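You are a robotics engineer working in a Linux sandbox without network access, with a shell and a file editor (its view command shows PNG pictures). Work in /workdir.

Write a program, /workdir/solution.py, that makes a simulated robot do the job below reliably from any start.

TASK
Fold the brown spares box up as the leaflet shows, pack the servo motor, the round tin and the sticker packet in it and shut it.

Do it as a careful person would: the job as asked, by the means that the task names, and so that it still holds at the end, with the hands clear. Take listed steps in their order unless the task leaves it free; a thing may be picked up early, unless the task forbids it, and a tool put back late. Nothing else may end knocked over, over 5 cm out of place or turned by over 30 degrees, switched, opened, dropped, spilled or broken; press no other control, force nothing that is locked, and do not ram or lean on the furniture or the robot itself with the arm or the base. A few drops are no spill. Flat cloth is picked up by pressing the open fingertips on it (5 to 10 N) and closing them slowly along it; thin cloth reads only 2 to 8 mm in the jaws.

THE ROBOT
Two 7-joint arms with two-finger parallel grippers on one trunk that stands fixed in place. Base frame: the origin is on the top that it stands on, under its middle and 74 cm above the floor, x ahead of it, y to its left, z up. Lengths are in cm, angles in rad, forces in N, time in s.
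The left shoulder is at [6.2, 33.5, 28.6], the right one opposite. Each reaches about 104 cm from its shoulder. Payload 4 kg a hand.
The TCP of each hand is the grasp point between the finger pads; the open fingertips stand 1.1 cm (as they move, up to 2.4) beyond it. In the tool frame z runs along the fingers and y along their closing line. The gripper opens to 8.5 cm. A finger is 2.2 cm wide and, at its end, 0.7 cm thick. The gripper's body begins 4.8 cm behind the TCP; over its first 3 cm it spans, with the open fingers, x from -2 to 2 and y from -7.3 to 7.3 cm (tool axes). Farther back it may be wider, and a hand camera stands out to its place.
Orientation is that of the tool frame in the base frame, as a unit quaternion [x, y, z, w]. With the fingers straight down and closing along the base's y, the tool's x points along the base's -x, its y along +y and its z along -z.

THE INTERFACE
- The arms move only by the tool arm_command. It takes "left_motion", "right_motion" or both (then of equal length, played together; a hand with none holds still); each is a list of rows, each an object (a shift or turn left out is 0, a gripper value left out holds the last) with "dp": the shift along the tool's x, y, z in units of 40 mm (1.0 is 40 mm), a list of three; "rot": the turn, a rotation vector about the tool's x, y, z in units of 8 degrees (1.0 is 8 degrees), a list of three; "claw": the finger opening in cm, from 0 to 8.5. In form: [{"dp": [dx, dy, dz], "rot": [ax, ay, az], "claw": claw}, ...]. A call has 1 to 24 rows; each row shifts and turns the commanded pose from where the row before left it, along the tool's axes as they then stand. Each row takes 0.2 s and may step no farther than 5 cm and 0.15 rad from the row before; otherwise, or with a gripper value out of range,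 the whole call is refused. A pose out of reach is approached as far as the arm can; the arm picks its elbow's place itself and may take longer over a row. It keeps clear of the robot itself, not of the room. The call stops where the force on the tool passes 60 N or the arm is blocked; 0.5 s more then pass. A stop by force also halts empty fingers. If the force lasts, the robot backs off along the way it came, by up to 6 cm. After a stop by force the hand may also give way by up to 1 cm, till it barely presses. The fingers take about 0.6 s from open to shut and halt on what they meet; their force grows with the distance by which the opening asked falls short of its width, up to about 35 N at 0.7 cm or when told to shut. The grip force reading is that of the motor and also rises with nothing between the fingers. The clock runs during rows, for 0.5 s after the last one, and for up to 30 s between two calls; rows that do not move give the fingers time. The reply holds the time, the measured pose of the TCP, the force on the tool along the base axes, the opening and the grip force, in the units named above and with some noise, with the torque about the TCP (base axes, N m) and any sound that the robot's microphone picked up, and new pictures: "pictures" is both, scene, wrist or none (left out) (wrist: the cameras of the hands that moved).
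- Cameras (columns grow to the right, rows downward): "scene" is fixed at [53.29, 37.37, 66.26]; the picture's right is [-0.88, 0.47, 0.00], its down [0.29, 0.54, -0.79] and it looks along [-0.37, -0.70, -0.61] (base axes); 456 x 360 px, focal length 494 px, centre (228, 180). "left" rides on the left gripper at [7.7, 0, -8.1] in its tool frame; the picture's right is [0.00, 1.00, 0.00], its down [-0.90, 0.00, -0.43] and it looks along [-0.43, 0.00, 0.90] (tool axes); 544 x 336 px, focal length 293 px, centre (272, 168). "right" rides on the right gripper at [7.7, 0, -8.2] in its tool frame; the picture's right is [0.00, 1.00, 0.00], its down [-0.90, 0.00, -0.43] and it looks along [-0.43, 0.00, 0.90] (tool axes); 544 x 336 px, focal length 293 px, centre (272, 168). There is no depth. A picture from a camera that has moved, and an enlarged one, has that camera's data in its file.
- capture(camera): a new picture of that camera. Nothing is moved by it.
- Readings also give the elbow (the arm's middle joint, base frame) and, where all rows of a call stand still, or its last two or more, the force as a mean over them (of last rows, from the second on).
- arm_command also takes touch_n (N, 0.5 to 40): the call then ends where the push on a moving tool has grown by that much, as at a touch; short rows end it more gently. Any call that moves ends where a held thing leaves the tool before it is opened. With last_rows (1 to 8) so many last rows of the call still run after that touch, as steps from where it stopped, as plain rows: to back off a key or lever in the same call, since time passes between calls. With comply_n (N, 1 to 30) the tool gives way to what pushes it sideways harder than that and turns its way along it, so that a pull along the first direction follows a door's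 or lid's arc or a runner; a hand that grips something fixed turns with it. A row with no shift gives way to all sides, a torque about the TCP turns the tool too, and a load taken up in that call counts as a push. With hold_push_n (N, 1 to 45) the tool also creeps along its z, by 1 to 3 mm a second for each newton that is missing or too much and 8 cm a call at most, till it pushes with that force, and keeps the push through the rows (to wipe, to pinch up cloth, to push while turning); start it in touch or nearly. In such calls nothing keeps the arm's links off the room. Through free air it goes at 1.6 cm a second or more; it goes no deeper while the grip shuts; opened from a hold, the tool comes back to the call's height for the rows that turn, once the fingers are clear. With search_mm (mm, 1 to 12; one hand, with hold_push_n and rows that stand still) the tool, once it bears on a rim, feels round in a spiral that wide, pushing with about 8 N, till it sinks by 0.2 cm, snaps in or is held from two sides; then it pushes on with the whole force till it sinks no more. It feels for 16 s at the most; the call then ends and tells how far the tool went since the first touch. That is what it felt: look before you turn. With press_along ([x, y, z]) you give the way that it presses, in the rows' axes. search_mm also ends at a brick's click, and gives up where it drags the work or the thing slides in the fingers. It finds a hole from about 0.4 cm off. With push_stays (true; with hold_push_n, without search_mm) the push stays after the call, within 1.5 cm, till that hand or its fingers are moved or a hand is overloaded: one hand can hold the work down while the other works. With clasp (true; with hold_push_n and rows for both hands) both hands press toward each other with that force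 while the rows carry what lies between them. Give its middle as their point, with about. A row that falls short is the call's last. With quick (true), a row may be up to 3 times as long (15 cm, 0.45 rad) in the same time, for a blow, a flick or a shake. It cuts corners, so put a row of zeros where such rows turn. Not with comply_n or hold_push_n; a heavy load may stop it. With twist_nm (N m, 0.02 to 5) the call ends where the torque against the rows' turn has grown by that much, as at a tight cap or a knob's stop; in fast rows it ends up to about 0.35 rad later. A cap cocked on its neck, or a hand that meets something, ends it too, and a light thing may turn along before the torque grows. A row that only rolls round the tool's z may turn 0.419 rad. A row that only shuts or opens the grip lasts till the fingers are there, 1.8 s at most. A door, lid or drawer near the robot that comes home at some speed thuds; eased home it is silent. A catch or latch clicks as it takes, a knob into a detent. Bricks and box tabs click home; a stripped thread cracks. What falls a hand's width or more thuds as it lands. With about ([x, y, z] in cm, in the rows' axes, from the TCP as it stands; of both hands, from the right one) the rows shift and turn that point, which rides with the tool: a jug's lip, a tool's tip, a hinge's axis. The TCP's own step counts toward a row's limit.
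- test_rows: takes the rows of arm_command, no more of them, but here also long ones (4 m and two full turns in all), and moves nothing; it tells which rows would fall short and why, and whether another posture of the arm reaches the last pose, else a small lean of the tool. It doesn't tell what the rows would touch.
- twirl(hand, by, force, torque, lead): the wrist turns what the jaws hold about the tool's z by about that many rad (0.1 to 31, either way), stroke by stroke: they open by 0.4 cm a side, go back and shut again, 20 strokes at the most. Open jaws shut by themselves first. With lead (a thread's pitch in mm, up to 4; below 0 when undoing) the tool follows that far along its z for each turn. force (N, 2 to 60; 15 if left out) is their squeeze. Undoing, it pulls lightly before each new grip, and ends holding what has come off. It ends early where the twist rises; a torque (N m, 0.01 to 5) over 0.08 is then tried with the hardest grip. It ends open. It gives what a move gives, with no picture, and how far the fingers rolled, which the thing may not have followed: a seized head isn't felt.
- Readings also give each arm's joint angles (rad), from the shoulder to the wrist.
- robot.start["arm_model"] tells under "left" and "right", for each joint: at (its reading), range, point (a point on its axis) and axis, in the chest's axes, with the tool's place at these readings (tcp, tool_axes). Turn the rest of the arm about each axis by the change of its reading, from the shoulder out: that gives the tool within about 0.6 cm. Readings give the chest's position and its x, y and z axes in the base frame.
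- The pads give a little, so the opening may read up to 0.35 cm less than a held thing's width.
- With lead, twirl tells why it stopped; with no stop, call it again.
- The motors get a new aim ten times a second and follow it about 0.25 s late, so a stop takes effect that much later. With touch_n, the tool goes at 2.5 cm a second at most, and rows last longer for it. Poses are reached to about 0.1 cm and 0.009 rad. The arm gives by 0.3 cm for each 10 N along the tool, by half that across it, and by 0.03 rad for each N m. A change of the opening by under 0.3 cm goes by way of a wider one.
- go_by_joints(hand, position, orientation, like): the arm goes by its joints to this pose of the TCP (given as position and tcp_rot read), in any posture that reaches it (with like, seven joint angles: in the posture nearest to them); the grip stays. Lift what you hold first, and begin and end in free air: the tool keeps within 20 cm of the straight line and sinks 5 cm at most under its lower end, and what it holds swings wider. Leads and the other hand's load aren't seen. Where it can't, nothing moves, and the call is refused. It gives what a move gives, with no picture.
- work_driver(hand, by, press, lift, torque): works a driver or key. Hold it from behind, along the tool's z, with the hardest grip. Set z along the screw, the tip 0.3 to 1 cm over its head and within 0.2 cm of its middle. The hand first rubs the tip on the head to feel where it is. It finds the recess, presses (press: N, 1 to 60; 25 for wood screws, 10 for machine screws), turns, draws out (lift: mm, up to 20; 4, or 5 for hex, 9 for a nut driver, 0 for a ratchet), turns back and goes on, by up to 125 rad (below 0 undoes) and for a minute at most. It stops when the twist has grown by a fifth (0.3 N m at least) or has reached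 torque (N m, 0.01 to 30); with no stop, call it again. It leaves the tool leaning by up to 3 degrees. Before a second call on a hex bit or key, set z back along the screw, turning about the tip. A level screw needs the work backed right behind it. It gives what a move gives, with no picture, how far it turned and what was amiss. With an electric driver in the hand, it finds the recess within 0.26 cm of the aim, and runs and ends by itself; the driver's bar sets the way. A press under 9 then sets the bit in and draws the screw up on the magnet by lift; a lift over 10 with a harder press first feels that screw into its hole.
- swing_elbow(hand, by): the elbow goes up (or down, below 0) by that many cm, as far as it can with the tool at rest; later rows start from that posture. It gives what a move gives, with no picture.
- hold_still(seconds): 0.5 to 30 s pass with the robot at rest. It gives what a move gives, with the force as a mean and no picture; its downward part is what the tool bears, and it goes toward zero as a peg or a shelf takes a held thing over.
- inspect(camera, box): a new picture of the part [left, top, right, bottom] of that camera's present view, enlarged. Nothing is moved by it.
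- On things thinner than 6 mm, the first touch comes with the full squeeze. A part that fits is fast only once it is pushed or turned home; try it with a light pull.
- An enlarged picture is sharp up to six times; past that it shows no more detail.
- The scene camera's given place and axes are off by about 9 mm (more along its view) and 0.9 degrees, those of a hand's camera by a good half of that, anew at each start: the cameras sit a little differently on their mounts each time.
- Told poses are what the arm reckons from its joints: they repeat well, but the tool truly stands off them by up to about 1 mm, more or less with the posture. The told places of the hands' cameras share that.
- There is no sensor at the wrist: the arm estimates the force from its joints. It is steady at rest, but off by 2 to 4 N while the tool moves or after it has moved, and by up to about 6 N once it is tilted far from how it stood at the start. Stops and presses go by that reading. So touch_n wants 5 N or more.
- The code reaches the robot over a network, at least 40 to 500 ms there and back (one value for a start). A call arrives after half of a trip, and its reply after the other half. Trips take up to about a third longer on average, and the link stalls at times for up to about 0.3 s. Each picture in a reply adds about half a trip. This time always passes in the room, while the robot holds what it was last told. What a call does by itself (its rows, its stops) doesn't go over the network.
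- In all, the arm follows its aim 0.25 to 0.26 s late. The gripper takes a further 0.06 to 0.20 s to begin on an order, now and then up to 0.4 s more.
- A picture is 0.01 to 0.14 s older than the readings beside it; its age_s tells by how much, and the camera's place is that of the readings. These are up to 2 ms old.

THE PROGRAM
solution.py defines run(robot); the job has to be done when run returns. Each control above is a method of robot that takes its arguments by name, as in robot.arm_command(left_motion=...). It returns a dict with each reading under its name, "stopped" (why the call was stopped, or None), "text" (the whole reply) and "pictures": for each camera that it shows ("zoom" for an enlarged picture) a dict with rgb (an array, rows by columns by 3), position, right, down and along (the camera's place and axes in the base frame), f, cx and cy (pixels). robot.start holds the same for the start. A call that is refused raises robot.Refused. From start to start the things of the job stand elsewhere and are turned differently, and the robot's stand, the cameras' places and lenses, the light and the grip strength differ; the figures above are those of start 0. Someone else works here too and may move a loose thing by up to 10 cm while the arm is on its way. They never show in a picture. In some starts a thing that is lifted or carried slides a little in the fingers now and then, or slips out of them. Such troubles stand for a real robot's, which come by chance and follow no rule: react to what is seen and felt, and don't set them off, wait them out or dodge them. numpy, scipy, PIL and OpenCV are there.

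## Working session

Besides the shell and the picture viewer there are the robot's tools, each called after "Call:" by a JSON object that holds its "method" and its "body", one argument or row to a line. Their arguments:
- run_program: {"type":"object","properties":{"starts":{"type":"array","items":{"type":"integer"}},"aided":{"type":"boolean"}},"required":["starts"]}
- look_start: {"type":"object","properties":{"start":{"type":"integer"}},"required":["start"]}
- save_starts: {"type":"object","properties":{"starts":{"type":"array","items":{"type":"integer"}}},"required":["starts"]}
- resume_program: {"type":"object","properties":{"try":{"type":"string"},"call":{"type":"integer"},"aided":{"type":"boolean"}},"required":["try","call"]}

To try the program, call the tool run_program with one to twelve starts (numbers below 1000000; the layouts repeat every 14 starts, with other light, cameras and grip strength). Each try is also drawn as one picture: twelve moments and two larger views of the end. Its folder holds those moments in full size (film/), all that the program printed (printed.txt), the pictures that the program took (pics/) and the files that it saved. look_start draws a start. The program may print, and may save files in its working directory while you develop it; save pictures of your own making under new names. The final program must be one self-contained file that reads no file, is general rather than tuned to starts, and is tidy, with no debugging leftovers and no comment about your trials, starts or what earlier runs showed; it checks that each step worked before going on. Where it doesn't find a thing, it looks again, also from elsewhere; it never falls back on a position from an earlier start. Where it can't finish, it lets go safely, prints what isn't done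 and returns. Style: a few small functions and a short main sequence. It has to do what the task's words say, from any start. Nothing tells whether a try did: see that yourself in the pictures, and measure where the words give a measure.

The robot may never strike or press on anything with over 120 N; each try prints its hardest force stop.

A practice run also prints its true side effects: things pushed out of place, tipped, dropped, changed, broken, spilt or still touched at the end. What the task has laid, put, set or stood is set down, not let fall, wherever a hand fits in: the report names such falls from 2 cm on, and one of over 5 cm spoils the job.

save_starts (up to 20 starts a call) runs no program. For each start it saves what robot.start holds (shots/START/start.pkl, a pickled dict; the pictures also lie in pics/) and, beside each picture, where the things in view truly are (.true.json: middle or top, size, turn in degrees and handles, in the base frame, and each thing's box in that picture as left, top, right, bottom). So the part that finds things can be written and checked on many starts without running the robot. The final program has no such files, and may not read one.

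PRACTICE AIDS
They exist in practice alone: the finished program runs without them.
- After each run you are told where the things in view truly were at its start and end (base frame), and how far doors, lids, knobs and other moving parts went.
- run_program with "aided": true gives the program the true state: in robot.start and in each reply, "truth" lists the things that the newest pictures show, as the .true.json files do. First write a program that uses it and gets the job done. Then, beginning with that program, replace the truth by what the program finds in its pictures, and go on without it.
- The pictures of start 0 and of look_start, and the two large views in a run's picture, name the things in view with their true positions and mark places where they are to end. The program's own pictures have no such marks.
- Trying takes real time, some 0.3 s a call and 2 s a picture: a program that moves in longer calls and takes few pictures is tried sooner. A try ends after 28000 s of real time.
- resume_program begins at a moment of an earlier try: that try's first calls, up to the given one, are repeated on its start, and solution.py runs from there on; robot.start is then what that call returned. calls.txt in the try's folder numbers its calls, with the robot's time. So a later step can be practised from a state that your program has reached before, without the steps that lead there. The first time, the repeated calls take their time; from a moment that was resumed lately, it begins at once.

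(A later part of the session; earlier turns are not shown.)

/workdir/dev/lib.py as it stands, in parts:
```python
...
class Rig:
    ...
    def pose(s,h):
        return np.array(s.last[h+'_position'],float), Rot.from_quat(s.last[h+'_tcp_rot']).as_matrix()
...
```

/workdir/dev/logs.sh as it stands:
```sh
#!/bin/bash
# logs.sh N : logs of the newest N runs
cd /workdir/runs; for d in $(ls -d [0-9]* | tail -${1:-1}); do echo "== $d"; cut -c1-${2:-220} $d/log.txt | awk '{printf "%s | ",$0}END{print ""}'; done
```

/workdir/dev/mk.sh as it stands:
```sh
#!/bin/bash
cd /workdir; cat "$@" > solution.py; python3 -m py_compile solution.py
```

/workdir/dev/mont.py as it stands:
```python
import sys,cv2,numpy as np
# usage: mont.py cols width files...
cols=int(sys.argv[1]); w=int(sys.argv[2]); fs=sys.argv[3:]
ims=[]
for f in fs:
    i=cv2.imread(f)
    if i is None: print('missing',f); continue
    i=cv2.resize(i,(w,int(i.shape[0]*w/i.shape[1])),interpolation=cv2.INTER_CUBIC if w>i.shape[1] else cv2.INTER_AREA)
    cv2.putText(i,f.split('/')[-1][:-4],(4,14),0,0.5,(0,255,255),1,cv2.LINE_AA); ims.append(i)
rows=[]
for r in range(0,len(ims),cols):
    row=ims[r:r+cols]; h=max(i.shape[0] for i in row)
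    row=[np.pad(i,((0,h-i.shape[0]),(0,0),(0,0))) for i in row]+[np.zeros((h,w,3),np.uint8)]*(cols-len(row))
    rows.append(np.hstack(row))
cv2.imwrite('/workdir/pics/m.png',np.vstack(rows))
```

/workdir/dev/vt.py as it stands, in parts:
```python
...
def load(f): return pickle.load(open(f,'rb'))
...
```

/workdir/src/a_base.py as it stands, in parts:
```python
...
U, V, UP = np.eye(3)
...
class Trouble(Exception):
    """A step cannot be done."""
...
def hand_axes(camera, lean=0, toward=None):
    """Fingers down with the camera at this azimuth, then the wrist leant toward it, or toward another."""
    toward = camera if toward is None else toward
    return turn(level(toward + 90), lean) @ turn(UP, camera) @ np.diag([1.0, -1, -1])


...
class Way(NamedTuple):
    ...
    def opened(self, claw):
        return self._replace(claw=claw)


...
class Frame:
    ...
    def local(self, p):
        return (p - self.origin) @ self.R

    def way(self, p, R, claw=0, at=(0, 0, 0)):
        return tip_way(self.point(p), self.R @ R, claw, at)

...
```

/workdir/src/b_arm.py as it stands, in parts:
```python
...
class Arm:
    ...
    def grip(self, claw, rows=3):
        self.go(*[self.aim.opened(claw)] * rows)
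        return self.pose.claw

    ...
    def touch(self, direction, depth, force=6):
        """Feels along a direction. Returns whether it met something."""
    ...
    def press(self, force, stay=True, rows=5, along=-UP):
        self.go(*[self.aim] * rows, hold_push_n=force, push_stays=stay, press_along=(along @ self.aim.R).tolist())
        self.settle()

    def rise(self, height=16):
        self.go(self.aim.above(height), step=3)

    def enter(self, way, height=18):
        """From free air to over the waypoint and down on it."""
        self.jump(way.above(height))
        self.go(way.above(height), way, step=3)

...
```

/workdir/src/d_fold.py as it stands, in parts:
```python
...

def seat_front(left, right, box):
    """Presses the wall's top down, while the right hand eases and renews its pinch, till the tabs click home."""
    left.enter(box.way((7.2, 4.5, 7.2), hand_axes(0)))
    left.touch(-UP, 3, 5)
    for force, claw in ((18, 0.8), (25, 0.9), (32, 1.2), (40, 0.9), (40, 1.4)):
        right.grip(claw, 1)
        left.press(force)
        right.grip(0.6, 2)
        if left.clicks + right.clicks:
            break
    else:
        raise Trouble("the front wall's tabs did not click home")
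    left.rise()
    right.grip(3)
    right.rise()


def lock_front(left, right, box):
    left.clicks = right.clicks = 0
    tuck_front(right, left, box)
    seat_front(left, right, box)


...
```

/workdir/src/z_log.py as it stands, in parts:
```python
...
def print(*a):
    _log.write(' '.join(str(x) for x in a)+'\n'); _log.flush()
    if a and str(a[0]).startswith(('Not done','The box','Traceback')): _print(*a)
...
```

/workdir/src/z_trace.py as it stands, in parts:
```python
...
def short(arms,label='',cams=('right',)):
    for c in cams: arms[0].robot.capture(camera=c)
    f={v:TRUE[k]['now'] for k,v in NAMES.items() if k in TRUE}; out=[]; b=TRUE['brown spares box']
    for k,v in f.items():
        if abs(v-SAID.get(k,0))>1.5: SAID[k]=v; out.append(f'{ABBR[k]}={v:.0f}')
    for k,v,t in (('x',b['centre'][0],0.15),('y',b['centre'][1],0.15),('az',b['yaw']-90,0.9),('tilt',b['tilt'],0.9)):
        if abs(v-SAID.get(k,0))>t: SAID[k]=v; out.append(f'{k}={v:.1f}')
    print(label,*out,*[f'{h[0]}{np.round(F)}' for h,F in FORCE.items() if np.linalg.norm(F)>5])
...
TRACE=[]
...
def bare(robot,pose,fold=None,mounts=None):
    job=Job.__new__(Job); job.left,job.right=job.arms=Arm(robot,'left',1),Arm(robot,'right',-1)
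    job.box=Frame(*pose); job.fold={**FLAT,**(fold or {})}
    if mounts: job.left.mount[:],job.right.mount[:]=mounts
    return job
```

```bash
cd /workdir; cat > src/z_x.py <<'E'
STATE= ([35.075, -16.928, 0.78], {'front wall': 37.9, 'wall top': 0.0, 'inner wall': 49.4, 'back wall': 0.0, 'lid': 0.0, 'flap': 0.0, 'side+': 89.8, 'front ear+': 97.7, 'back ear+': 92.2, 'wing+': 0.0, 'side-': 90.0, 'front ear-': 96.0, 'back ear-': 92.6, 'wing-': 0.0}, [[-0.189, 0.089, 0.07, -0.184, -0.032, 0.518], [0.342, 0.085, -0.299, -0.071, -0.32, 0.204]])
def _run(robot):
    job=bare(robot,*STATE)
    short(job.arms,'start',('left','right'))
    TRACE[:]=['right']
    lock_front(job.left,job.right,job.box)
    short(job.arms,'end',('left','right'))
E
dev/mk.sh src/[a-f]_*.py src/z_log.py src/z_trace.py src/z_x.py
```

```text
(no output)
```

Call:
{"method": "resume_program", "body": {
  "try": "053_start18",
  "call": 206,
  "aided": true
}}

```text
start 18: the program ran to its end; ended at 627 s after 79 calls; force stops 0; side effects: none; picture: runs/054_start18/film.png
truly, at the start (base frame, cm): brown spares box middle [28.8, -22.8, 0.1], turned 98.0 degrees; servo motor middle [41.0, -44.0, 1.0], turned -32.0 degrees; brown spares box inside top [28.7, -22.8, 0.2], turned 98.0 degrees; round tin middle [30.2, -42.2, 1.0], turned -117.0 degrees; sticker packet middle [19.0, -42.6, 0.9], turned -51.0 degrees; brown spares box right front ear middle [37.5, -10.8, 0.1], turned to -0.0 degrees (shut 90.0, open 0.0); brown spares box inner wall middle [44.6, -20.7, 0.1], turned to -0.0 degrees (shut 90.0, open 0.0); brown spares box wall top middle [41.7, -21.0, 0.1], turned to -0.0 degrees (shut 90.0, open 0.0); brown spares box front wall middle [38.9, -21.4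, 0.1], turned to -0.0 degrees (shut 90.0, open 0.0); brown spares box left front ear middle [40.3, -32.1, 0.1], turned to -0.0 degrees (shut 90.0, open 0.0); brown spares box right side middle [27.4, -12.1, 0.1], turned to -0.0 degrees (shut 90.0, open 0.0); brown spares box left side middle [30.3, -33.4, 0.1], turned to -0.0 degrees (shut 90.0, open 0.0); brown spares box left back ear middle [20.3, -34.7, 0.1], turned to 0.0 degrees (shut 90.0, open 0.0); brown spares box right back ear middle [17.5, -13.5, 0.1], turned to 0.0 degrees (shut 90.0, open 0.0); brown spares box back wall middle [18.8, -24.1, 0.1], turned to -0.0 degrees (shut 90.0, open 0.0)
truly, at the end (base frame, cm): brown spares box middle [35.3, -17.1, 0.1], turned 90.0 degrees; brown spares box inside top [35.1, -17.1, 0.2], turned 90.0 degrees; sticker packet middle [19.0, -42.6, 0.9], turned -51.0 degrees; brown spares box wall top middle [42.5, -17.0, 5.4], turned to 86.8 degrees (shut 90.0, open 0.0); brown spares box inner wall middle [42.2, -17.0, 2.8], turned to 92.4 degrees (shut 90.0, open 0.0); brown spares box front wall middle [42.7, -17.0, 2.8], turned to 89.5 degrees (shut 90.0, open 0.0); brown spares box right side middle [35.2, -8.9, 2.8], turned to 89.1 degrees (shut 90.0, open 0.0); brown spares box left side middle [35.3, -25.2, 2.8], turned to 89.1 degrees (shut 90.0, open 0.0); brown spares box right back ear middle [28.2, -11.8, 2.8], turned to 94.1 degrees (shut 90.0, open 0.0); brown spares box left back ear middle [28.2, -22.4, 2.8], turned to 92.6 degrees (shut 90.0, open 0.0); brown spares box back wall middle [25.1, -17.1, 0.1], turned to -0.0 degrees (shut 90.0, open 0.0); brown spares box lid middle [15.4, -17.2, 0.1], turned to 0.0 degrees (shut 90.0, open 0.0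); brown spares box right lid wing middle [15.0, -7.4, 0.1], turned to 0.1 degrees (shut 90.0, open 0.0); brown spares box left lid wing middle [15.1, -27.0, 0.1], turned to 0.1 degrees (shut 90.0, open 0.0); brown spares box lid flap middle [6.1, -17.3, 0.1], turned to 0.0 degrees (shut 90.0, open 0.0); red t-shirt middle [22.5, 24.8, 2.6], its own corners (two of the hem, then the upper outer ends) [[28.0, 27.1, 0.6], [25.4, 22.4, 0.2], [21.6, 28.1, 0.1], [22.6, 10.2, 0.7]], the middle of its top edge [18.5, 21.0, 0.2], 20% lying open
truly, parts that move: brown spares box right front ear turns from 90 (shut) to 0 (open) degrees: -0 at the start, -20 to 159.8 on the way, 89.6 at the end; brown spares box inner wall turns from 90 (shut) to 0 (open) degrees: -0 at the start, -0.1 to 135 on the way, 92.4 at the end; brown spares box wall top turns from 90 (shut) to 0 (open) degrees: -0 at the start, -0.1 to 88.2 on the way, 86.8 at the end; brown spares box front wall turns from 90 (shut) to 0 (open) degrees: -0 at the start, -0.1 to 90.5 on the way, 89.5 at the end; brown spares box left front ear turns from 90 (shut) to 0 (open) degrees: -0 at the start, -24 to 158.6 on the way, 89.6 at the end; brown spares box right side turns from 90 (shut) to 0 (open) degrees: -0 at the start, -0 to 146.2 on the way, 89.1 at the end; brown spares box left side turns from 90 (shut) to 0 (open) degrees: -0 at the start, -0 to 147.6 on the way, 89.1 at the end; brown spares box left back ear turns from 90 (shut) to 0 (open) degrees: 0 at the start, -24 to 158.5 on the way, 92.6 at the end
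```

```bash
cd /workdir; dev/logs.sh 1
```

```text
== 054_start18
start S+=88 S-=89 FE+=94 FE-=93 BE+=94 BE-=93 WT=10 IW=41 x=35.0 y=-17.0 az=1.0 | 0 FW=35 | 1 | lz2.7o0.0 l[-4.  4. 15.] | 0 l[-5.  5. 16.] | 1 l[-3.  5. 15.] | 0 FW=42 IW=46 l[-3.  4. 14.] | 1 FW=55 WT=12 IW=48 l[-1.  5. 16.] | 2 FW=63 IW=51 l[-1.  5. 16.] | 3 FW=70 WT=14 IW=56 l[-2.  6. 17.] | 4 FW=75 WT=16 IW=61 l[-2.  6. 16.] | 5 FW=78 WT=18 IW=68 l[-2.  6. 16.] | 6 WT=21 IW=80 l[-1.  5. 16.] | 7 FW=83 IW=89 l[-2.  5. 16.] | 8 FW=90 l[-2.  5. 17.] | 9 l[-2.  5. 17.] | 10 FW=88 IW=98 l[-2.  5. 17.] | 11 FE+=90 FE-=92 IW=110 l[-2.  5. 16.] | 12 FE-=90 IW=123 l[-0.  4. 16.] | 13 FW=90 IW=135 l[-1.  5. 15.] | 14 WT=37 IW=131 y=-17.2 l[-1.  4. 15.] | 15 WT=52 IW=127 l[-0.  2. 16.] | rz4.2o0.6 l[-0.  2. 16.] | lz15.1o0.0 x=35.2 y=-17.0 | 0 WT=54 IW=125 | 1 | rz4.2o0.6 tilt=1.0 | lz8.1o0.0 l[-3.  4. 19.] | rz4.2o0.6 az=0.0 l[-2.  4. 19.] | rz4.2o0.6 WT=79 IW=101 l[-2.  4. 16.] | [68] heard: click, click | lz7.9o0.0 WT=88 IW=92 l[-4.  7. 26.] | rz4.2o0.7 l[-4.  8. 24.] | lz14.4o0.0 tilt=0.0 | rz4.2o3.0 | rz16.0o3.0 | end | 
```

```bash
cd /workdir; python3 - <<'E'
s=open('src/z_x.py').read()
s=s[:s.index('def _run')]+'''def _run(robot):
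    job=bare(robot,*STATE)
    short(job.arms,'start',('left','right'))
    job.right.aim=job.right.aim.opened(0); job.left.aim=job.left.aim.opened(0)
    TRACE[:]=['right']
    try: seat_front(job.left,job.right,job.box)
    except Trouble as e: print(e)
    short(job.arms,'end',('left','right'))
    print(job.box.local(job.right.pose.p), job.box.local(job.left.pose.p))
    robot.inspect(camera='right',box=[150,100,400,300]); robot.inspect(camera='left',box=[150,100,400,300]); robot.capture(camera='scene')
'''
open('src/z_x.py','w').write(s)
E
dev/mk.sh src/[a-f]_*.py src/z_log.py src/z_trace.py src/z_x.py
```

```text
(no output)
```

Call:
{"method": "resume_program", "body": {
  "try": "053_start18",
  "call": 216,
  "aided": true
}}

```text
start 18: the program ran to its end; ended at 624 s after 45 calls; force stops 0; side effects: spares front is still touched; spares roll is still touched; spares inner is still touched; picture: runs/055_start18/film.png
truly, at the start (base frame, cm): brown spares box middle [28.8, -22.8, 0.1], turned 98.0 degrees; servo motor middle [41.0, -44.0, 1.0], turned -32.0 degrees; brown spares box inside top [28.7, -22.8, 0.2], turned 98.0 degrees; round tin middle [30.2, -42.2, 1.0], turned -117.0 degrees; sticker packet middle [19.0, -42.6, 0.9], turned -51.0 degrees; brown spares box right front ear middle [37.5, -10.8, 0.1], turned to -0.0 degrees (shut 90.0, open 0.0); brown spares box inner wall middle [44.6, -20.7, 0.1], turned to -0.0 degrees (shut 90.0, open 0.0); brown spares box wall top middle [41.7, -21.0, 0.1], turned to -0.0 degrees (shut 90.0, open 0.0); brown spares box front wall middle [38.9, -21.4, 0.1], turned to -0.0 degrees (shut 90.0, open 0.0); brown spares box left front ear middle [40.3, -32.1, 0.1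], turned to -0.0 degrees (shut 90.0, open 0.0); brown spares box right side middle [27.4, -12.1, 0.1], turned to -0.0 degrees (shut 90.0, open 0.0); brown spares box left side middle [30.3, -33.4, 0.1], turned to -0.0 degrees (shut 90.0, open 0.0); brown spares box left back ear middle [20.3, -34.7, 0.1], turned to 0.0 degrees (shut 90.0, open 0.0); brown spares box right back ear middle [17.5, -13.5, 0.1], turned to 0.0 degrees (shut 90.0, open 0.0); brown spares box back wall middle [18.8, -24.1, 0.1], turned to -0.0 degrees (shut 90.0, open 0.0)
truly, at the end (base frame, cm): brown spares box middle [35.3, -17.2, 0.3], turned 90.0 degrees; brown spares box inside top [35.2, -17.2, 0.4], turned 90.0 degrees; sticker packet middle [19.0, -42.6, 0.9], turned -51.0 degrees; brown spares box wall top middle [42.7, -17.3, 5.5], turned to 74.5 degrees (shut 90.0, open 0.0); brown spares box inner wall middle [42.3, -17.3, 2.9], turned to 103.1 degrees (shut 90.0, open 0.0); brown spares box front wall middle [42.8, -17.3, 2.8], turned to 89.6 degrees (shut 90.0, open 0.0); brown spares box left front ear middle [42.6, -22.5, 2.8], turned to 89.6 degrees (shut 90.0, open 0.0); brown spares box right front ear middle [42.6, -12.0, 2.8], turned to 89.6 degrees (shut 90.0, open 0.0); brown spares box left side middle [35.3, -25.4, 2.9], turned to 89.0 degrees (shut 90.0, open 0.0); brown spares box right side middle [35.4, -9.1, 2.9], turned to 88.7 degrees (shut 90.0, open 0.0); brown spares box left back ear middle [28.2, -22.5, 3.1], turned to 92.6 degrees (shut 90.0, open 0.0); brown spares box right back ear middle [28.3, -11.9, 3.1], turned to 94.1 degrees (shut 90.0, open 0.0); brown spares box back wall middle [25.2, -17.2, 0.4], turned to -1.6 degrees (shut 90.0,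 open 0.0); brown spares box lid middle [15.4, -17.2, 0.3], turned to -0.9 degrees (shut 90.0, open 0.0); brown spares box left lid wing middle [15.0, -27.0, 0.3], turned to 0.1 degrees (shut 90.0, open 0.0); brown spares box right lid wing middle [15.1, -7.4, 0.3], turned to 0.1 degrees (shut 90.0, open 0.0)
truly, parts that move: brown spares box right front ear turns from 90 (shut) to 0 (open) degrees: -0 at the start, -0 to 93.8 on the way, 89.6 at the end; brown spares box inner wall turns from 90 (shut) to 0 (open) degrees: -0 at the start, -0 to 126.2 on the way, 103.1 at the end; brown spares box wall top turns from 90 (shut) to 0 (open) degrees: -0 at the start, -0 to 75.2 on the way, 74.5 at the end; brown spares box front wall turns from 90 (shut) to 0 (open) degrees: -0 at the start, -0 to 90.5 on the way, 89.6 at the end; brown spares box left front ear turns from 90 (shut) to 0 (open) degrees: -0 at the start, -0 to 93.3 on the way, 89.6 at the end; brown spares box right side turns from 90 (shut) to 0 (open) degrees: -0 at the start, -0 to 88.7 on the way, 88.7 at the end; brown spares box left side turns from 90 (shut) to 0 (open) degrees: -0 at the start, -0 to 89.1 on the way, 89 at the end; brown spares box left back ear turns from 90 (shut) to 0 (open) degrees: 0 at the start, 0 to 92.8 on the way, 92.6 at the end
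```

```bash
cd /workdir; dev/logs.sh 1; ls runs/055*/pics | tail
```

```text
== 055_start18
start S+=89 S-=89 FE+=90 FE-=90 BE+=94 BE-=93 FW=90 WT=55 IW=125 x=35.1 y=-17.1 az=1.0 r[-0. -2.  7.] | 0 az=0.0 r[ 0. -3.  7.] | 1 r[ 0. -3.  7.] | rz4.4o0.6 az=1.0 | lz8.1o0.0 BW=-2 tilt=1.0 l[-4.  5. 19.] | rz4.4o0.6 WT=57 IW=123 az=0.0 l[-4.  6. 18.] | rz4.4o1.0 WT=75 IW=101 az=1.0 l[-1.  6. 17.] | lz7.9o0.0 l[-3.  6. 26.] | rz4.4o0.8 IW=103 tilt=0.0 l[-4.  6. 25.] | rz4.4o1.2 x=35.3 az=0.0 tilt=3.0 l[-4.  4. 25.] | lz7.9o0.0 l[-2.  8. 31.] | rz4.4o0.8 tilt=1.0 l[-6.  8. 32.] | rz4.4o1.0 tilt=2.0 l[-5. 11. 33.] r[ 5. -4.  0.] | lz7.9o0.0 tilt=3.0 l[-4.  8. 38.] r[ 5. -4. -1.] | rz4.5o0.9 tilt=1.0 l[-4. 12. 40.] r[ 5. -3.  0.] | rz4.4o1.5 BW=-4 LID=-2 tilt=5.0 l[-2.  9. 39.] r[ 5. -4.  1.] | lz7.9o0.0 l[-3. 10. 40.] r[ 4. -4. -1.] | [39] F left [-6. 11. 42.] [ 42.4 -12.7   7.9] | rz4.5o0.9 BW=-2 tilt=1.0 l[-6. 11. 42.] r[ 4. -3. -0.] | the front wall's tabs did not click home | end l[-6. 11. 42.] r[ 4. -3. -0.] | [ 7.4 -2.9  4.5] [7.7 4.2 7.9] | 
302_left.json
302_left.png
303_right.json
303_right.png
304_zoom.json
304_zoom.png
305_zoom.json
305_zoom.png
306_scene.json
306_scene.png
```

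```bash
cd /workdir; ls runs/055*/pics | tail -12; python3 dev/mont.py 2 640 runs/055*/pics/30[2-5]*.png
```

```text
301_right.json
301_right.png
302_left.json
302_left.png
303_right.json
303_right.png
304_zoom.json
304_zoom.png
305_zoom.json
305_zoom.png
306_scene.json
306_scene.png
```

View /workdir/pics/m.png

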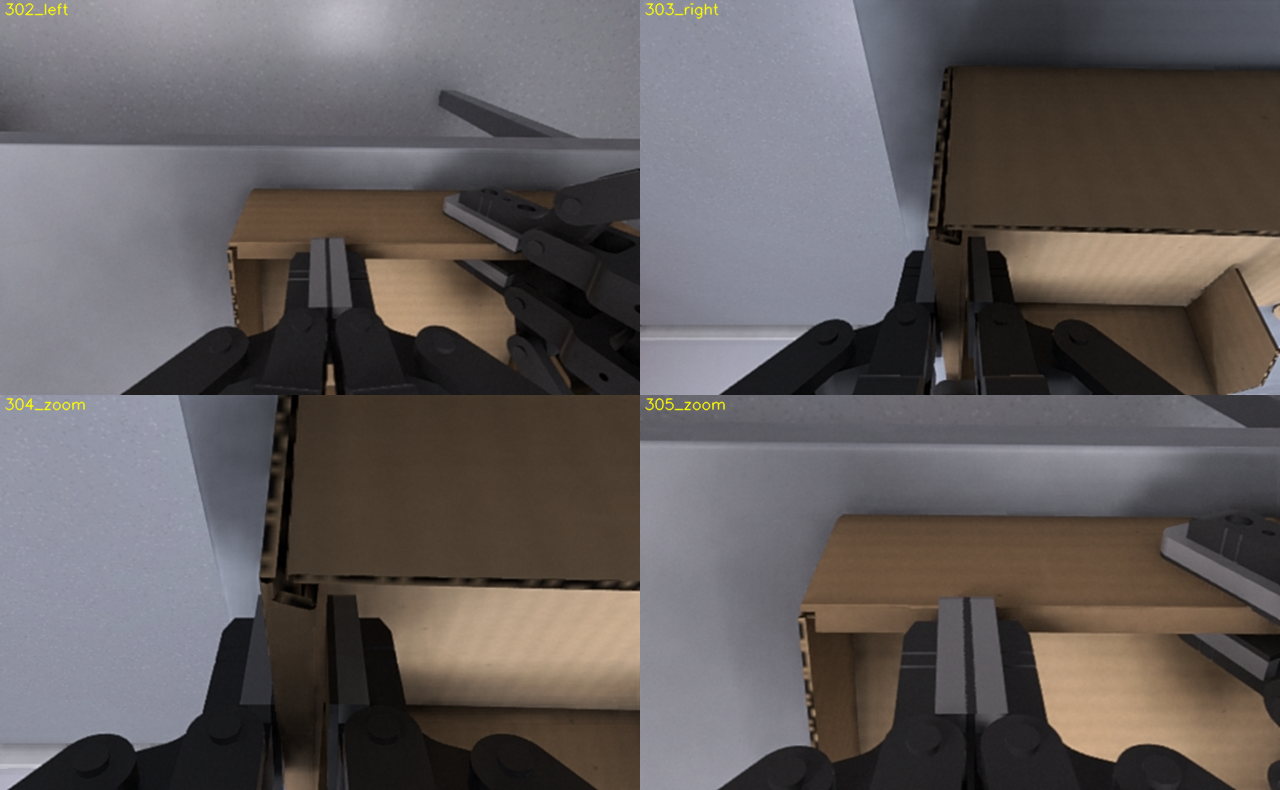

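```bash
cd /workdir; python3 - <<'E'
s=open('src/z_x.py').read()
s=s[:s.index('def _run')]+'''def _run(robot):
    job=bare(robot,*STATE); left,right=job.arms; box=job.box
    right.aim=right.aim.opened(0); left.aim=left.aim.opened(0)
    left.enter(box.way((7.2, 4.5, 7.2), hand_axes(0)))
    left.touch(-UP, 3, 5)
    short(job.arms,'start',('right',))
    for op,val in (('g',0.8),('p',18),('g',0.6),('g',0.9),('p',25),('g',0.6),('g',0),('g',0.7),('p',8),('g',0),('g',0.7),('p',25),('g',0)):
        if op=='g': right.grip(val,3)
        else: left.press(val)
        short(job.arms,f'{op}{val} o{right.pose.claw:.2f} z{left.pose.p[2]:.2f}',('right',))
        if left.clicks+right.clicks: break
'''
open('src/z_x.py','w').write(s)
E
dev/mk.sh src/[a-f]_*.py src/z_log.py src/z_trace.py src/z_x.py
```

```text
(no output)
```

Call:
{"method": "resume_program", "body": {
  "try": "053_start18",
  "call": 216,
  "aided": true
}}

```text
start 18: the program ran to its end; ended at 609 s after 17 calls; force stops 0; side effects: spares front is still touched; spares roll is still touched; picture: runs/056_start18/film.png
truly, at the start (base frame, cm): brown spares box middle [28.8, -22.8, 0.1], turned 98.0 degrees; servo motor middle [41.0, -44.0, 1.0], turned -32.0 degrees; brown spares box inside top [28.7, -22.8, 0.2], turned 98.0 degrees; round tin middle [30.2, -42.2, 1.0], turned -117.0 degrees; sticker packet middle [19.0, -42.6, 0.9], turned -51.0 degrees; brown spares box right front ear middle [37.5, -10.8, 0.1], turned to -0.0 degrees (shut 90.0, open 0.0); brown spares box inner wall middle [44.6, -20.7, 0.1], turned to -0.0 degrees (shut 90.0, open 0.0); brown spares box wall top middle [41.7, -21.0, 0.1], turned to -0.0 degrees (shut 90.0, open 0.0); brown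 spares box front wall middle [38.9, -21.4, 0.1], turned to -0.0 degrees (shut 90.0, open 0.0); brown spares box left front ear middle [40.3, -32.1, 0.1], turned to -0.0 degrees (shut 90.0, open 0.0); brown spares box right side middle [27.4, -12.1, 0.1], turned to -0.0 degrees (shut 90.0, open 0.0); brown spares box left side middle [30.3, -33.4, 0.1], turned to -0.0 degrees (shut 90.0, open 0.0); brown spares box left back ear middle [20.3, -34.7, 0.1], turned to 0.0 degrees (shut 90.0, open 0.0); brown spares box right back ear middle [17.5, -13.5, 0.1], turned to 0.0 degrees (shut 90.0, open 0.0); brown spares box back wall middle [18.8, -24.1, 0.1], turned to -0.0 degrees (shut 90.0, open 0.0)
truly, at the end (base frame, cm): brown spares box middle [35.3, -17.1, 0.5], turned 90.0 degrees; brown spares box inside top [35.2, -17.1, 0.6], turned 90.0 degrees; sticker packet middle [19.0, -42.6, 0.9], turned -51.0 degrees; brown spares box wall top middle [42.8, -17.1, 5.4], turned to 89.1 degrees (shut 90.0, open 0.0); brown spares box left front ear middle [42.6, -22.3, 2.8], turned to 89.6 degrees (shut 90.0, open 0.0); brown spares box inner wall middle [42.4, -17.1, 2.8], turned to 91.4 degrees (shut 90.0, open 0.0); brown spares box front wall middle [42.9, -17.1, 2.7], turned to 89.5 degrees (shut 90.0, open 0.0); brown spares box left side middle [35.4, -25.2, 3.2], turned to 89.2 degrees (shut 90.0, open 0.0); brown spares box right side middle [35.4, -9.0, 3.2], turned to 89.2 degrees (shut 90.0, open 0.0); brown spares box left back ear middle [28.3, -22.4, 3.6], turned to 92.6 degrees (shut 90.0, open 0.0); brown spares box right back ear middle [28.4, -11.8, 3.5], turned to 94.1 degrees (shut 90.0, open 0.0); brown spares box back wall middle [25.2, -17.1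, 1.0], turned to -2.1 degrees (shut 90.0, open 0.0); brown spares box lid middle [15.4, -17.1, 1.1], turned to -0.7 degrees (shut 90.0, open 0.0); brown spares box left lid wing middle [15.0, -26.9, 1.1], turned to 0.1 degrees (shut 90.0, open 0.0); brown spares box right lid wing middle [15.0, -7.3, 1.1], turned to 0.1 degrees (shut 90.0, open 0.0); brown spares box lid flap middle [6.1, -17.1, 1.1], turned to 0.0 degrees (shut 90.0, open 0.0)
truly, parts that move: brown spares box right front ear turns from 90 (shut) to 0 (open) degrees: -0 at the start, -0 to -0 on the way, -0 at the end; brown spares box inner wall turns from 90 (shut) to 0 (open) degrees: -0 at the start, -0 to 125.8 on the way, 91.4 at the end; brown spares box wall top turns from 90 (shut) to 0 (open) degrees: -0 at the start, -0 to 89.1 on the way, 89.1 at the end; brown spares box front wall turns from 90 (shut) to 0 (open) degrees: -0 at the start, -0 to 90.5 on the way, 89.5 at the end; brown spares box left front ear turns from 90 (shut) to 0 (open) degrees: -0 at the start, -0 to 90 on the way, 89.6 at the end; brown spares box right side turns from 90 (shut) to 0 (open) degrees: -0 at the start, -0 to 89.2 on the way, 89.2 at the end; brown spares box left side turns from 90 (shut) to 0 (open) degrees: -0 at the start, -0 to 89.2 on the way, 89.2 at the end; brown spares box left back ear turns from 90 (shut) to 0 (open) degrees: 0 at the start, 0 to 92.7 on the way, 92.6 at the end
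```

```bash
cd /workdir; dev/logs.sh 1
```

```text
== 056_start18
start S+=89 S-=89 FE-=90 BE+=94 BE-=93 FW=90 WT=55 IW=124 x=35.2 y=-17.0 | g0.8 o0.64 z8.11 WT=54 | p18 o0.64 z8.06 WT=56 BW=-2 tilt=1.0 l[-3.  4. 17.] | g0.6 o0.64 z8.06 l[-4.  4. 17.] | g0.9 o0.76 z8.06 WT=74 IW=105 l[-4.  4. 20.] | [15] lost | [15] heard: click, click | p25 o0.76 z7.83 WT=89 IW=91 tilt=3.0 l[-4.  6. 25.] | 
```

```bash
cd /workdir; python3 - <<'E'
s=open('src/z_x.py').read()
import re
s=re.sub(r"for op,val in \(.*\):","for op,val in (('p',20),('g',1.3),('p',12),('g',0),('p',30),('g',1.3),('p',12),('g',0),('p',36),('g',1.3),('p',12),('g',0)):",s)
open('src/z_x.py','w').write(s)
E
dev/mk.sh src/[a-f]_*.py src/z_log.py src/z_trace.py src/z_x.py
```

```text
(no output)
```

Call:
{"method": "resume_program", "body": {
  "try": "053_start18",
  "call": 216,
  "aided": true
}}

```text
start 18: the program ran to its end; ended at 611 s after 18 calls; force stops 0; side effects: spares front is still touched; spares roll is still touched; picture: runs/057_start18/film.png
truly, at the start (base frame, cm): brown spares box middle [28.8, -22.8, 0.1], turned 98.0 degrees; servo motor middle [41.0, -44.0, 1.0], turned -32.0 degrees; brown spares box inside top [28.7, -22.8, 0.2], turned 98.0 degrees; round tin middle [30.2, -42.2, 1.0], turned -117.0 degrees; sticker packet middle [19.0, -42.6, 0.9], turned -51.0 degrees; brown spares box right front ear middle [37.5, -10.8, 0.1], turned to -0.0 degrees (shut 90.0, open 0.0); brown spares box inner wall middle [44.6, -20.7, 0.1], turned to -0.0 degrees (shut 90.0, open 0.0); brown spares box wall top middle [41.7, -21.0, 0.1], turned to -0.0 degrees (shut 90.0, open 0.0); brown spares box front wall middle [38.9, -21.4, 0.1], turned to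 -0.0 degrees (shut 90.0, open 0.0); brown spares box left front ear middle [40.3, -32.1, 0.1], turned to -0.0 degrees (shut 90.0, open 0.0); brown spares box right side middle [27.4, -12.1, 0.1], turned to -0.0 degrees (shut 90.0, open 0.0); brown spares box left side middle [30.3, -33.4, 0.1], turned to -0.0 degrees (shut 90.0, open 0.0); brown spares box left back ear middle [20.3, -34.7, 0.1], turned to 0.0 degrees (shut 90.0, open 0.0); brown spares box right back ear middle [17.5, -13.5, 0.1], turned to 0.0 degrees (shut 90.0, open 0.0); brown spares box back wall middle [18.8, -24.1, 0.1], turned to -0.0 degrees (shut 90.0, open 0.0)
truly, at the end (base frame, cm): brown spares box middle [35.3, -17.2, 0.5], turned 90.0 degrees; brown spares box inside top [35.2, -17.2, 0.6], turned 90.0 degrees; sticker packet middle [19.0, -42.6, 0.9], turned -51.0 degrees; brown spares box wall top middle [42.8, -17.2, 5.4], turned to 91.4 degrees (shut 90.0, open 0.0); brown spares box inner wall middle [42.4, -17.2, 2.8], turned to 88.3 degrees (shut 90.0, open 0.0); brown spares box front wall middle [42.9, -17.2, 2.7], turned to 89.5 degrees (shut 90.0, open 0.0); brown spares box left front ear middle [42.7, -22.4, 2.8], turned to 89.6 degrees (shut 90.0, open 0.0); brown spares box left side middle [35.4, -25.3, 3.1], turned to 89.3 degrees (shut 90.0, open 0.0); brown spares box right side middle [35.5, -9.1, 3.1], turned to 89.3 degrees (shut 90.0, open 0.0); brown spares box left back ear middle [28.4, -22.5, 3.5], turned to 92.5 degrees (shut 90.0, open 0.0); brown spares box right back ear middle [28.4, -11.9, 3.5], turned to 94.1 degrees (shut 90.0, open 0.0); brown spares box back wall middle [25.2, -17.2, 0.9], turned to -2.8 degrees (shut 90.0, open 0.0); brown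 spares box lid middle [15.4, -17.2, 0.8], turned to -1.2 degrees (shut 90.0, open 0.0); brown spares box left lid wing middle [15.1, -27.0, 0.8], turned to 0.1 degrees (shut 90.0, open 0.0); brown spares box right lid wing middle [15.1, -7.4, 0.7], turned to 0.1 degrees (shut 90.0, open 0.0); brown spares box lid flap middle [6.1, -17.2, 0.6], turned to 0.0 degrees (shut 90.0, open 0.0)
truly, parts that move: brown spares box right front ear turns from 90 (shut) to 0 (open) degrees: -0 at the start, -0 to -0 on the way, -0 at the end; brown spares box inner wall turns from 90 (shut) to 0 (open) degrees: -0 at the start, -0 to 124.7 on the way, 88.3 at the end; brown spares box wall top turns from 90 (shut) to 0 (open) degrees: -0 at the start, -0 to 91.4 on the way, 91.4 at the end; brown spares box front wall turns from 90 (shut) to 0 (open) degrees: -0 at the start, -0 to 90.5 on the way, 89.5 at the end; brown spares box left front ear turns from 90 (shut) to 0 (open) degrees: -0 at the start, -0 to 90 on the way, 89.6 at the end; brown spares box right side turns from 90 (shut) to 0 (open) degrees: -0 at the start, -0 to 89.3 on the way, 89.3 at the end; brown spares box left side turns from 90 (shut) to 0 (open) degrees: -0 at the start, -0 to 89.3 on the way, 89.3 at the end; brown spares box left back ear turns from 90 (shut) to 0 (open) degrees: 0 at the start, 0 to 92.7 on the way, 92.5 at the end
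```

```bash
cd /workdir; dev/logs.sh 1
```

```text
== 057_start18
start S+=89 S-=89 FE-=90 BE+=94 BE-=93 FW=90 WT=55 IW=124 x=35.2 y=-17.0 | p20 o0.60 z8.08 tilt=1.0 l[-4.  6. 19.] | g1.3 o1.40 z8.08 WT=82 IW=90 BW=-3 tilt=3.0 l[-1.  4. 18.] | p12 o1.40 z7.92 y=-17.2 az=1.0 tilt=2.0 l[-1.  5. 12.] | g0 o0.64 z7.92 WT=74 IW=107 BW=-0 az=0.0 tilt=0.0 l[ 2.  2. 11.] | p30 o0.64 z7.93 WT=76 IW=104 tilt=1.0 l[-7.  6. 32.] | [17] heard: click, click | g1.3 o1.36 z7.93 WT=91 IW=88 BW=-3 tilt=3.0 l[-2.  5. 28.] | 
```

```bash
cd /workdir; python3 - <<'E'
s=open('src/d_fold.py').read()
a=s.index('def seat_front'); b=s.index('def lock_front')
s=s[:a]+'''def seat_front(left, right, box):
    """Presses the wall's top down and eases the pinch, so that the inner wall slides down till its tabs click home."""
    left.enter(box.way((7.2, 4.5, 7.2), hand_axes(0)))
    left.touch(-UP, 3, 5)
    for force, claw in ((24, 1.3), (12, 0), (30, 1.3), (12, 0), (34, 1.3), (8, 0), (40, 1.3), (12, 0)):
        left.press(force)
        right.grip(claw)
        if left.clicks + right.clicks:
            break
    else:
        raise Trouble("the front wall's tabs did not click home")
    left.rise()
    right.grip(3)
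    right.rise()


'''+s[b:]
open('src/d_fold.py','w').write(s)
E
ls shots/8 shots/8/pics; cat dev/kin.py | head -80
```

```text
shots/8:
pics
start.pkl

shots/8/pics:
000_left.json
000_left.png
000_left.true.json
000_right.json
000_right.png
000_right.true.json
000_scene.json
000_scene.png
000_scene.true.json
import sys; sys.path.insert(0,'/workdir/dev')
from lib import *
from builtins import print
D=pickle.load(open('/workdir/shots/0/start.pkl','rb')); CH=A(0,0,28.58)
M={h:{k:np.array(v,float) for k,v in D['arm_model'][h].items()} for h in('left','right')}
def fk(h,q):
    m=M[h]; R=np.eye(3); t=CH.copy(); pts=[];axs=[]
    for i in range(7):
        p=R@m['point'][i]+t; a=R@unit(m['axis'][i]); pts.append(p);axs.append(a)
        Q=Rot.from_rotvec(a*(q[i]-m['at'][i])).as_matrix(); R=Q@R; t=Q@(t-p)+p
    U,_,V=np.linalg.svd(R@m['tool_axes'].T)
    return R@m['tcp']+t,U@V,np.array(pts),np.array(axs)
def ik(h,p,R,q0,it=60):
    q=np.array(q0,float); lim=M[h]['range']
    for k in range(it):
        x,Q,pts,axs=fk(h,q)
        e=np.r_[(p-x)/30,Rot.from_matrix(R@Q.T).as_rotvec()]
        J=np.vstack([np.cross(axs,x-pts).T/30,axs.T])
        Ji=J.T@np.linalg.inv(J@J.T+1e-4*np.eye(6))
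        g=np.zeros(7); g[2]=-q[2]*0.3
        mid=lim.mean(1); half=(lim[:,1]-lim[:,0])/2; u=(q-mid)/half; g-=np.sign(u)*np.maximum(abs(u)-0.85,0)*3
        dq=Ji@e+(np.eye(7)-Ji@J)@g*(k<it-10)
        q=np.clip(q+dq/max(1,np.abs(dq).max()/0.3),lim[:,0],lim[:,1])
    x,Q,pts,axs=fk(h,q)
    return q,np.linalg.norm(p-x)+10*Rot.from_matrix(R@Q.T).magnitude(),pts
def solve(h,p,R):
    best=None
    for j7 in (-2.2,0,2.2):
        q0=M[h]['at'].copy(); q0[6]=j7; q0[2]=q0[4]=0; q0[0]=0.9 if h=='left' else 0.5; q0[3]=1.5
        q,e,pts=ik(h,p,R,q0)
        s=e*10+abs(q[2])+abs(q[6])*0.1
        if best is None or s<best[0]: best=(s,q,e,pts)
    return best[1:]
def spheres(p,R,o):
    r=reach(o); S=[]
    for sg in(-1,1):
        S+=[(0,sg*(o/2+0.35),r-0.6,0.9),(0,sg*(o/2+0.5),r-2.2,1.2),(0,sg*(o/2+1.0),r-4,1.5),(0,sg*(3.0+o*0.28),-3.7,1.9),(0,sg*(4.6+o*0.08),-6.2,2.0),(6,sg*3,-13.6,2.2)]
    S+=[(0,0,-7.5,3.7),(0,0,-11,3.8),(0,0,-15,3.8),(0,0,-19,3.8),(0,0,-23,3.8),(0,0,-27,4.2),(0,0,-31,5),(-3.6,0,-8.7,2.1),(7.8,0,-8.8,2.1),(5.5,0,-13.6,2.4)]
    S=np.array(S); return S[:,:3]@R.T+p,S[:,3]
def arm_spheres(pts):
    C=[];r=[]
    for a,b,ra in((pts[1],pts[3],4.8),(pts[3],pts[5],4.2),(pts[1]*A(1,1,0),pts[1],4.7)):
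        for t in np.linspace(0,1,9): C.append(a+(b-a)*t); r.append(ra)
    return np.array(C),np.array(r)
def clear(a,b): return (np.linalg.norm(a[0][:,None]-b[0][None],axis=2)-a[1][:,None]-b[1][None]).min()
def body(h,w):
    q,e,pts=solve(h,w[0],w[1]); s=spheres(*w); a=arm_spheres(pts)
    return q,e,(np.vstack([s[0],a[0]]),np.r_[s[1],a[1]])
POLE=(np.array([(0,0,z) for z in range(0,90,3)],float),np.array([6 if z<13 else 2.5 for z in range(0,90,3)],float))
def check(h,path,other=None,label=''):
    ob=None
    if other is not None:
        oh='left' if h=='right' else 'right'; q,e,ob=body(oh,other); print(label,'holder',oh,q.round(1),f'e={e:.2f}')
    for w in path:
        q,e,b=body(h,w)
        print(label,'  ',h,w[0].round(1),q.round(1),f'e={e:.2f}',f'other {clear(b,ob):.1f}' if ob else '',f'pole {clear(b,POLE):.1f}')
if __name__=='__main__':
    print(fk('left',[1.265,0.845,0.143,1.553,-0.157,0.756,2.084])[:2])
    print(solve('left',A(25.9,-15.9,2.56),hand_axes(180))[:2])
    print(solve('right',A(33,-16,2.56),hand_axes(180))[:2])
    for h in('left','right'):
        for cam in (0,90,180,270): print(h,cam,solve(h,A(33,-16,2.56),hand_axes(cam))[:2])
def track(h,q,path,pull=0.0):
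    q=np.array(q,float); out=[]; lim=M[h]['range']
    for w in path:
        p0,R0,_,_=fk(h,q); rv=Rot.from_matrix(w[1]@R0.T).as_rotvec(); n=int(max(np.linalg.norm(w[0]-p0)/2,np.linalg.norm(rv)/0.08))+1
        for i in range(n):
            p=p0+(w[0]-p0)*(i+1)/n; R=Rot.from_rotvec(rv*(i+1)/n).as_matrix()@R0
            for k in range(3):
                x,Q,pts,axs=fk(h,q)
                e=np.r_[(p-x)/30,Rot.from_matrix(R@Q.T).as_rotvec()]
                J=np.vstack([np.cross(axs,x-pts).T/30,axs.T]); Ji=J.T@np.linalg.inv(J@J.T+1e-4*np.eye(6))
                g=np.zeros(7); g[2]=-q[2]*pull
                q=np.clip(q+Ji@e+(np.eye(7)-Ji@J)@g*(k==0),lim[:,0],lim[:,1])
        x,Q,pts,axs=fk(h,q); out.append((q.copy(),np.linalg.norm(x-w[0])+10*Rot.from_matrix(w[1]@Q.T).magnitude(),pts))
    return out
def show(h,q,path,other=None,label='',every=1):
    ob=None
    if other is not None:
        oh='left' if h=='right' else 'right'; qo,e,ob=body(oh,other); print(label,'holder',qo.round(1),f'e={e:.1f}')
```

Call:
{"method": "look_start", "body": {
  "start": 22
}}

```text
time_s: 0.0
left_position: [44.56, 60.63, 27.11]
left_tcp_rot: [0.001, 1.0, 0.0, 0.0]
left_ft_force: [0.0, 0.0, 0.0]
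left_ft_torque: [0.0, 0.0, 0.0]
left_opening: 8.52
left_grasp_force: 0.0
left_joint angles: [-0.408, 0.428, 0.33, 1.443, -0.14, 1.292, -2.391]
left_elbow: [22.0, 40.5, 66.8]
right_position: [37.15, 6.19, 25.96]
right_tcp_rot: [0.0, 1.0, 0.001, 0.001]
right_ft_force: [0.0, 0.0, 0.0]
right_ft_torque: [0.0, 0.0, 0.0]
right_opening: 8.52
right_grasp_force: 0.0
right_joint angles: [0.906, 0.49, 0.014, 1.363, -0.007, 1.286, 2.25]
right_elbow: [18.71, -17.69, 65.7]
chest position: [-0.01, -0.0, 28.58]
chest axes: [[1.0, -0.0002, 0.0], [0.0002, 1.0, 0.0], [0.0, 0.0, 1.0]]
pictures: runs/058_start22/pics/000_scene.png, runs/058_start22/pics/000_right.png, runs/058_start22/pics/000_left.png
```

```bash
cd /workdir; python3 dev/mont.py 2 760 runs/058_start22/pics/000_scene.png runs/058_start22/pics/000_right.png runs/058_start22/pics/000_left.png shots/8/pics/000_scene.png; python3 - <<'E'
import json,pickle,numpy as np
for s in range(14):
    d=pickle.load(open(f'/workdir/shots/{s}/start.pkl','rb'))
    T={}
    for c in('scene','left','right'):
        t=json.load(open(f'/workdir/shots/{s}/pics/000_{c}.true.json'))
        for x in (t if isinstance(t,list) else t.get('things',t)): T[x['name']]=x
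    b=T.get('brown spares box')
    print(s,np.round(d['pictures']['scene']['position'],0),np.round(d['pictures']['scene']['along'],2),b and (b['centre'],b['yaw']),[(k,v['centre'][:2]) for k,v in T.items() if 'box' not in k and k not in('servo motor','round tin','sticker packet')])
E
```

```text
0 [53. 37. 66.] [-0.37 -0.7  -0.61] ([29.2, -21.8, 0.1], 103.0) []
1 [ 59. -41. 134.] [-0.23  0.05 -0.97] ([25.2, -27.7, 0.1], 110.0) [('red t-shirt', [22.5, 19.8])]
2 [58. 34. 71.] [-0.31 -0.68 -0.67] ([30.6, -19.0, 0.1], 102.0) []
3 [60. 28. 76.] [-0.35 -0.6  -0.72] ([34.7, -20.5, 0.1], 91.0) []
4 [ 39. -29. 105.] [-0.09  0.01 -1.  ] ([28.8, -22.8, 0.1], 98.0) [('red t-shirt', [22.5, 24.8])]
5 [ 95.  75. 123.] [-0.41 -0.62 -0.66] ([26.9, -21.1, 0.1], 82.0) []
6 [ 85. -99.  97.] [-0.45  0.56 -0.69] ([26.9, -28.7, 0.1], 94.0) []
7 [-12.  -5.  79.] [ 0.23 -0.28 -0.93] ([29.0, -25.6, 0.1], 117.0) []
8 [ 57. 115.  85.] [-0.37 -0.72 -0.59] ([19.9, 16.3, 0.1], 140.0) [('leaflet', [34.3, -7.0])]
9 [59. 36. 65.] [-0.38 -0.68 -0.63] ([25.9, -15.9, 0.1], 106.0) []
10 [ 34. -20. 104.] [-0.13 -0.09 -0.99] ([26.1, -20.7, 0.1], 106.0) []
11 [40. 46. 58.] [-0.15 -0.85 -0.5 ] ([28.2, -26.9, 0.1], 107.0) [('red t-shirt', [22.5, 19.8])]
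12 [54. 51. 37.] [-0.31 -0.91 -0.25] ([29.9, -25.9, 0.1], 60.0) [('red t-shirt', [22.5, 19.8])]
13 [55. 86. 48.] [-0.22 -0.93 -0.3 ] ([30.7, -26.9, 0.1], 109.0) [('red t-shirt', [22.5, 19.8])]
```

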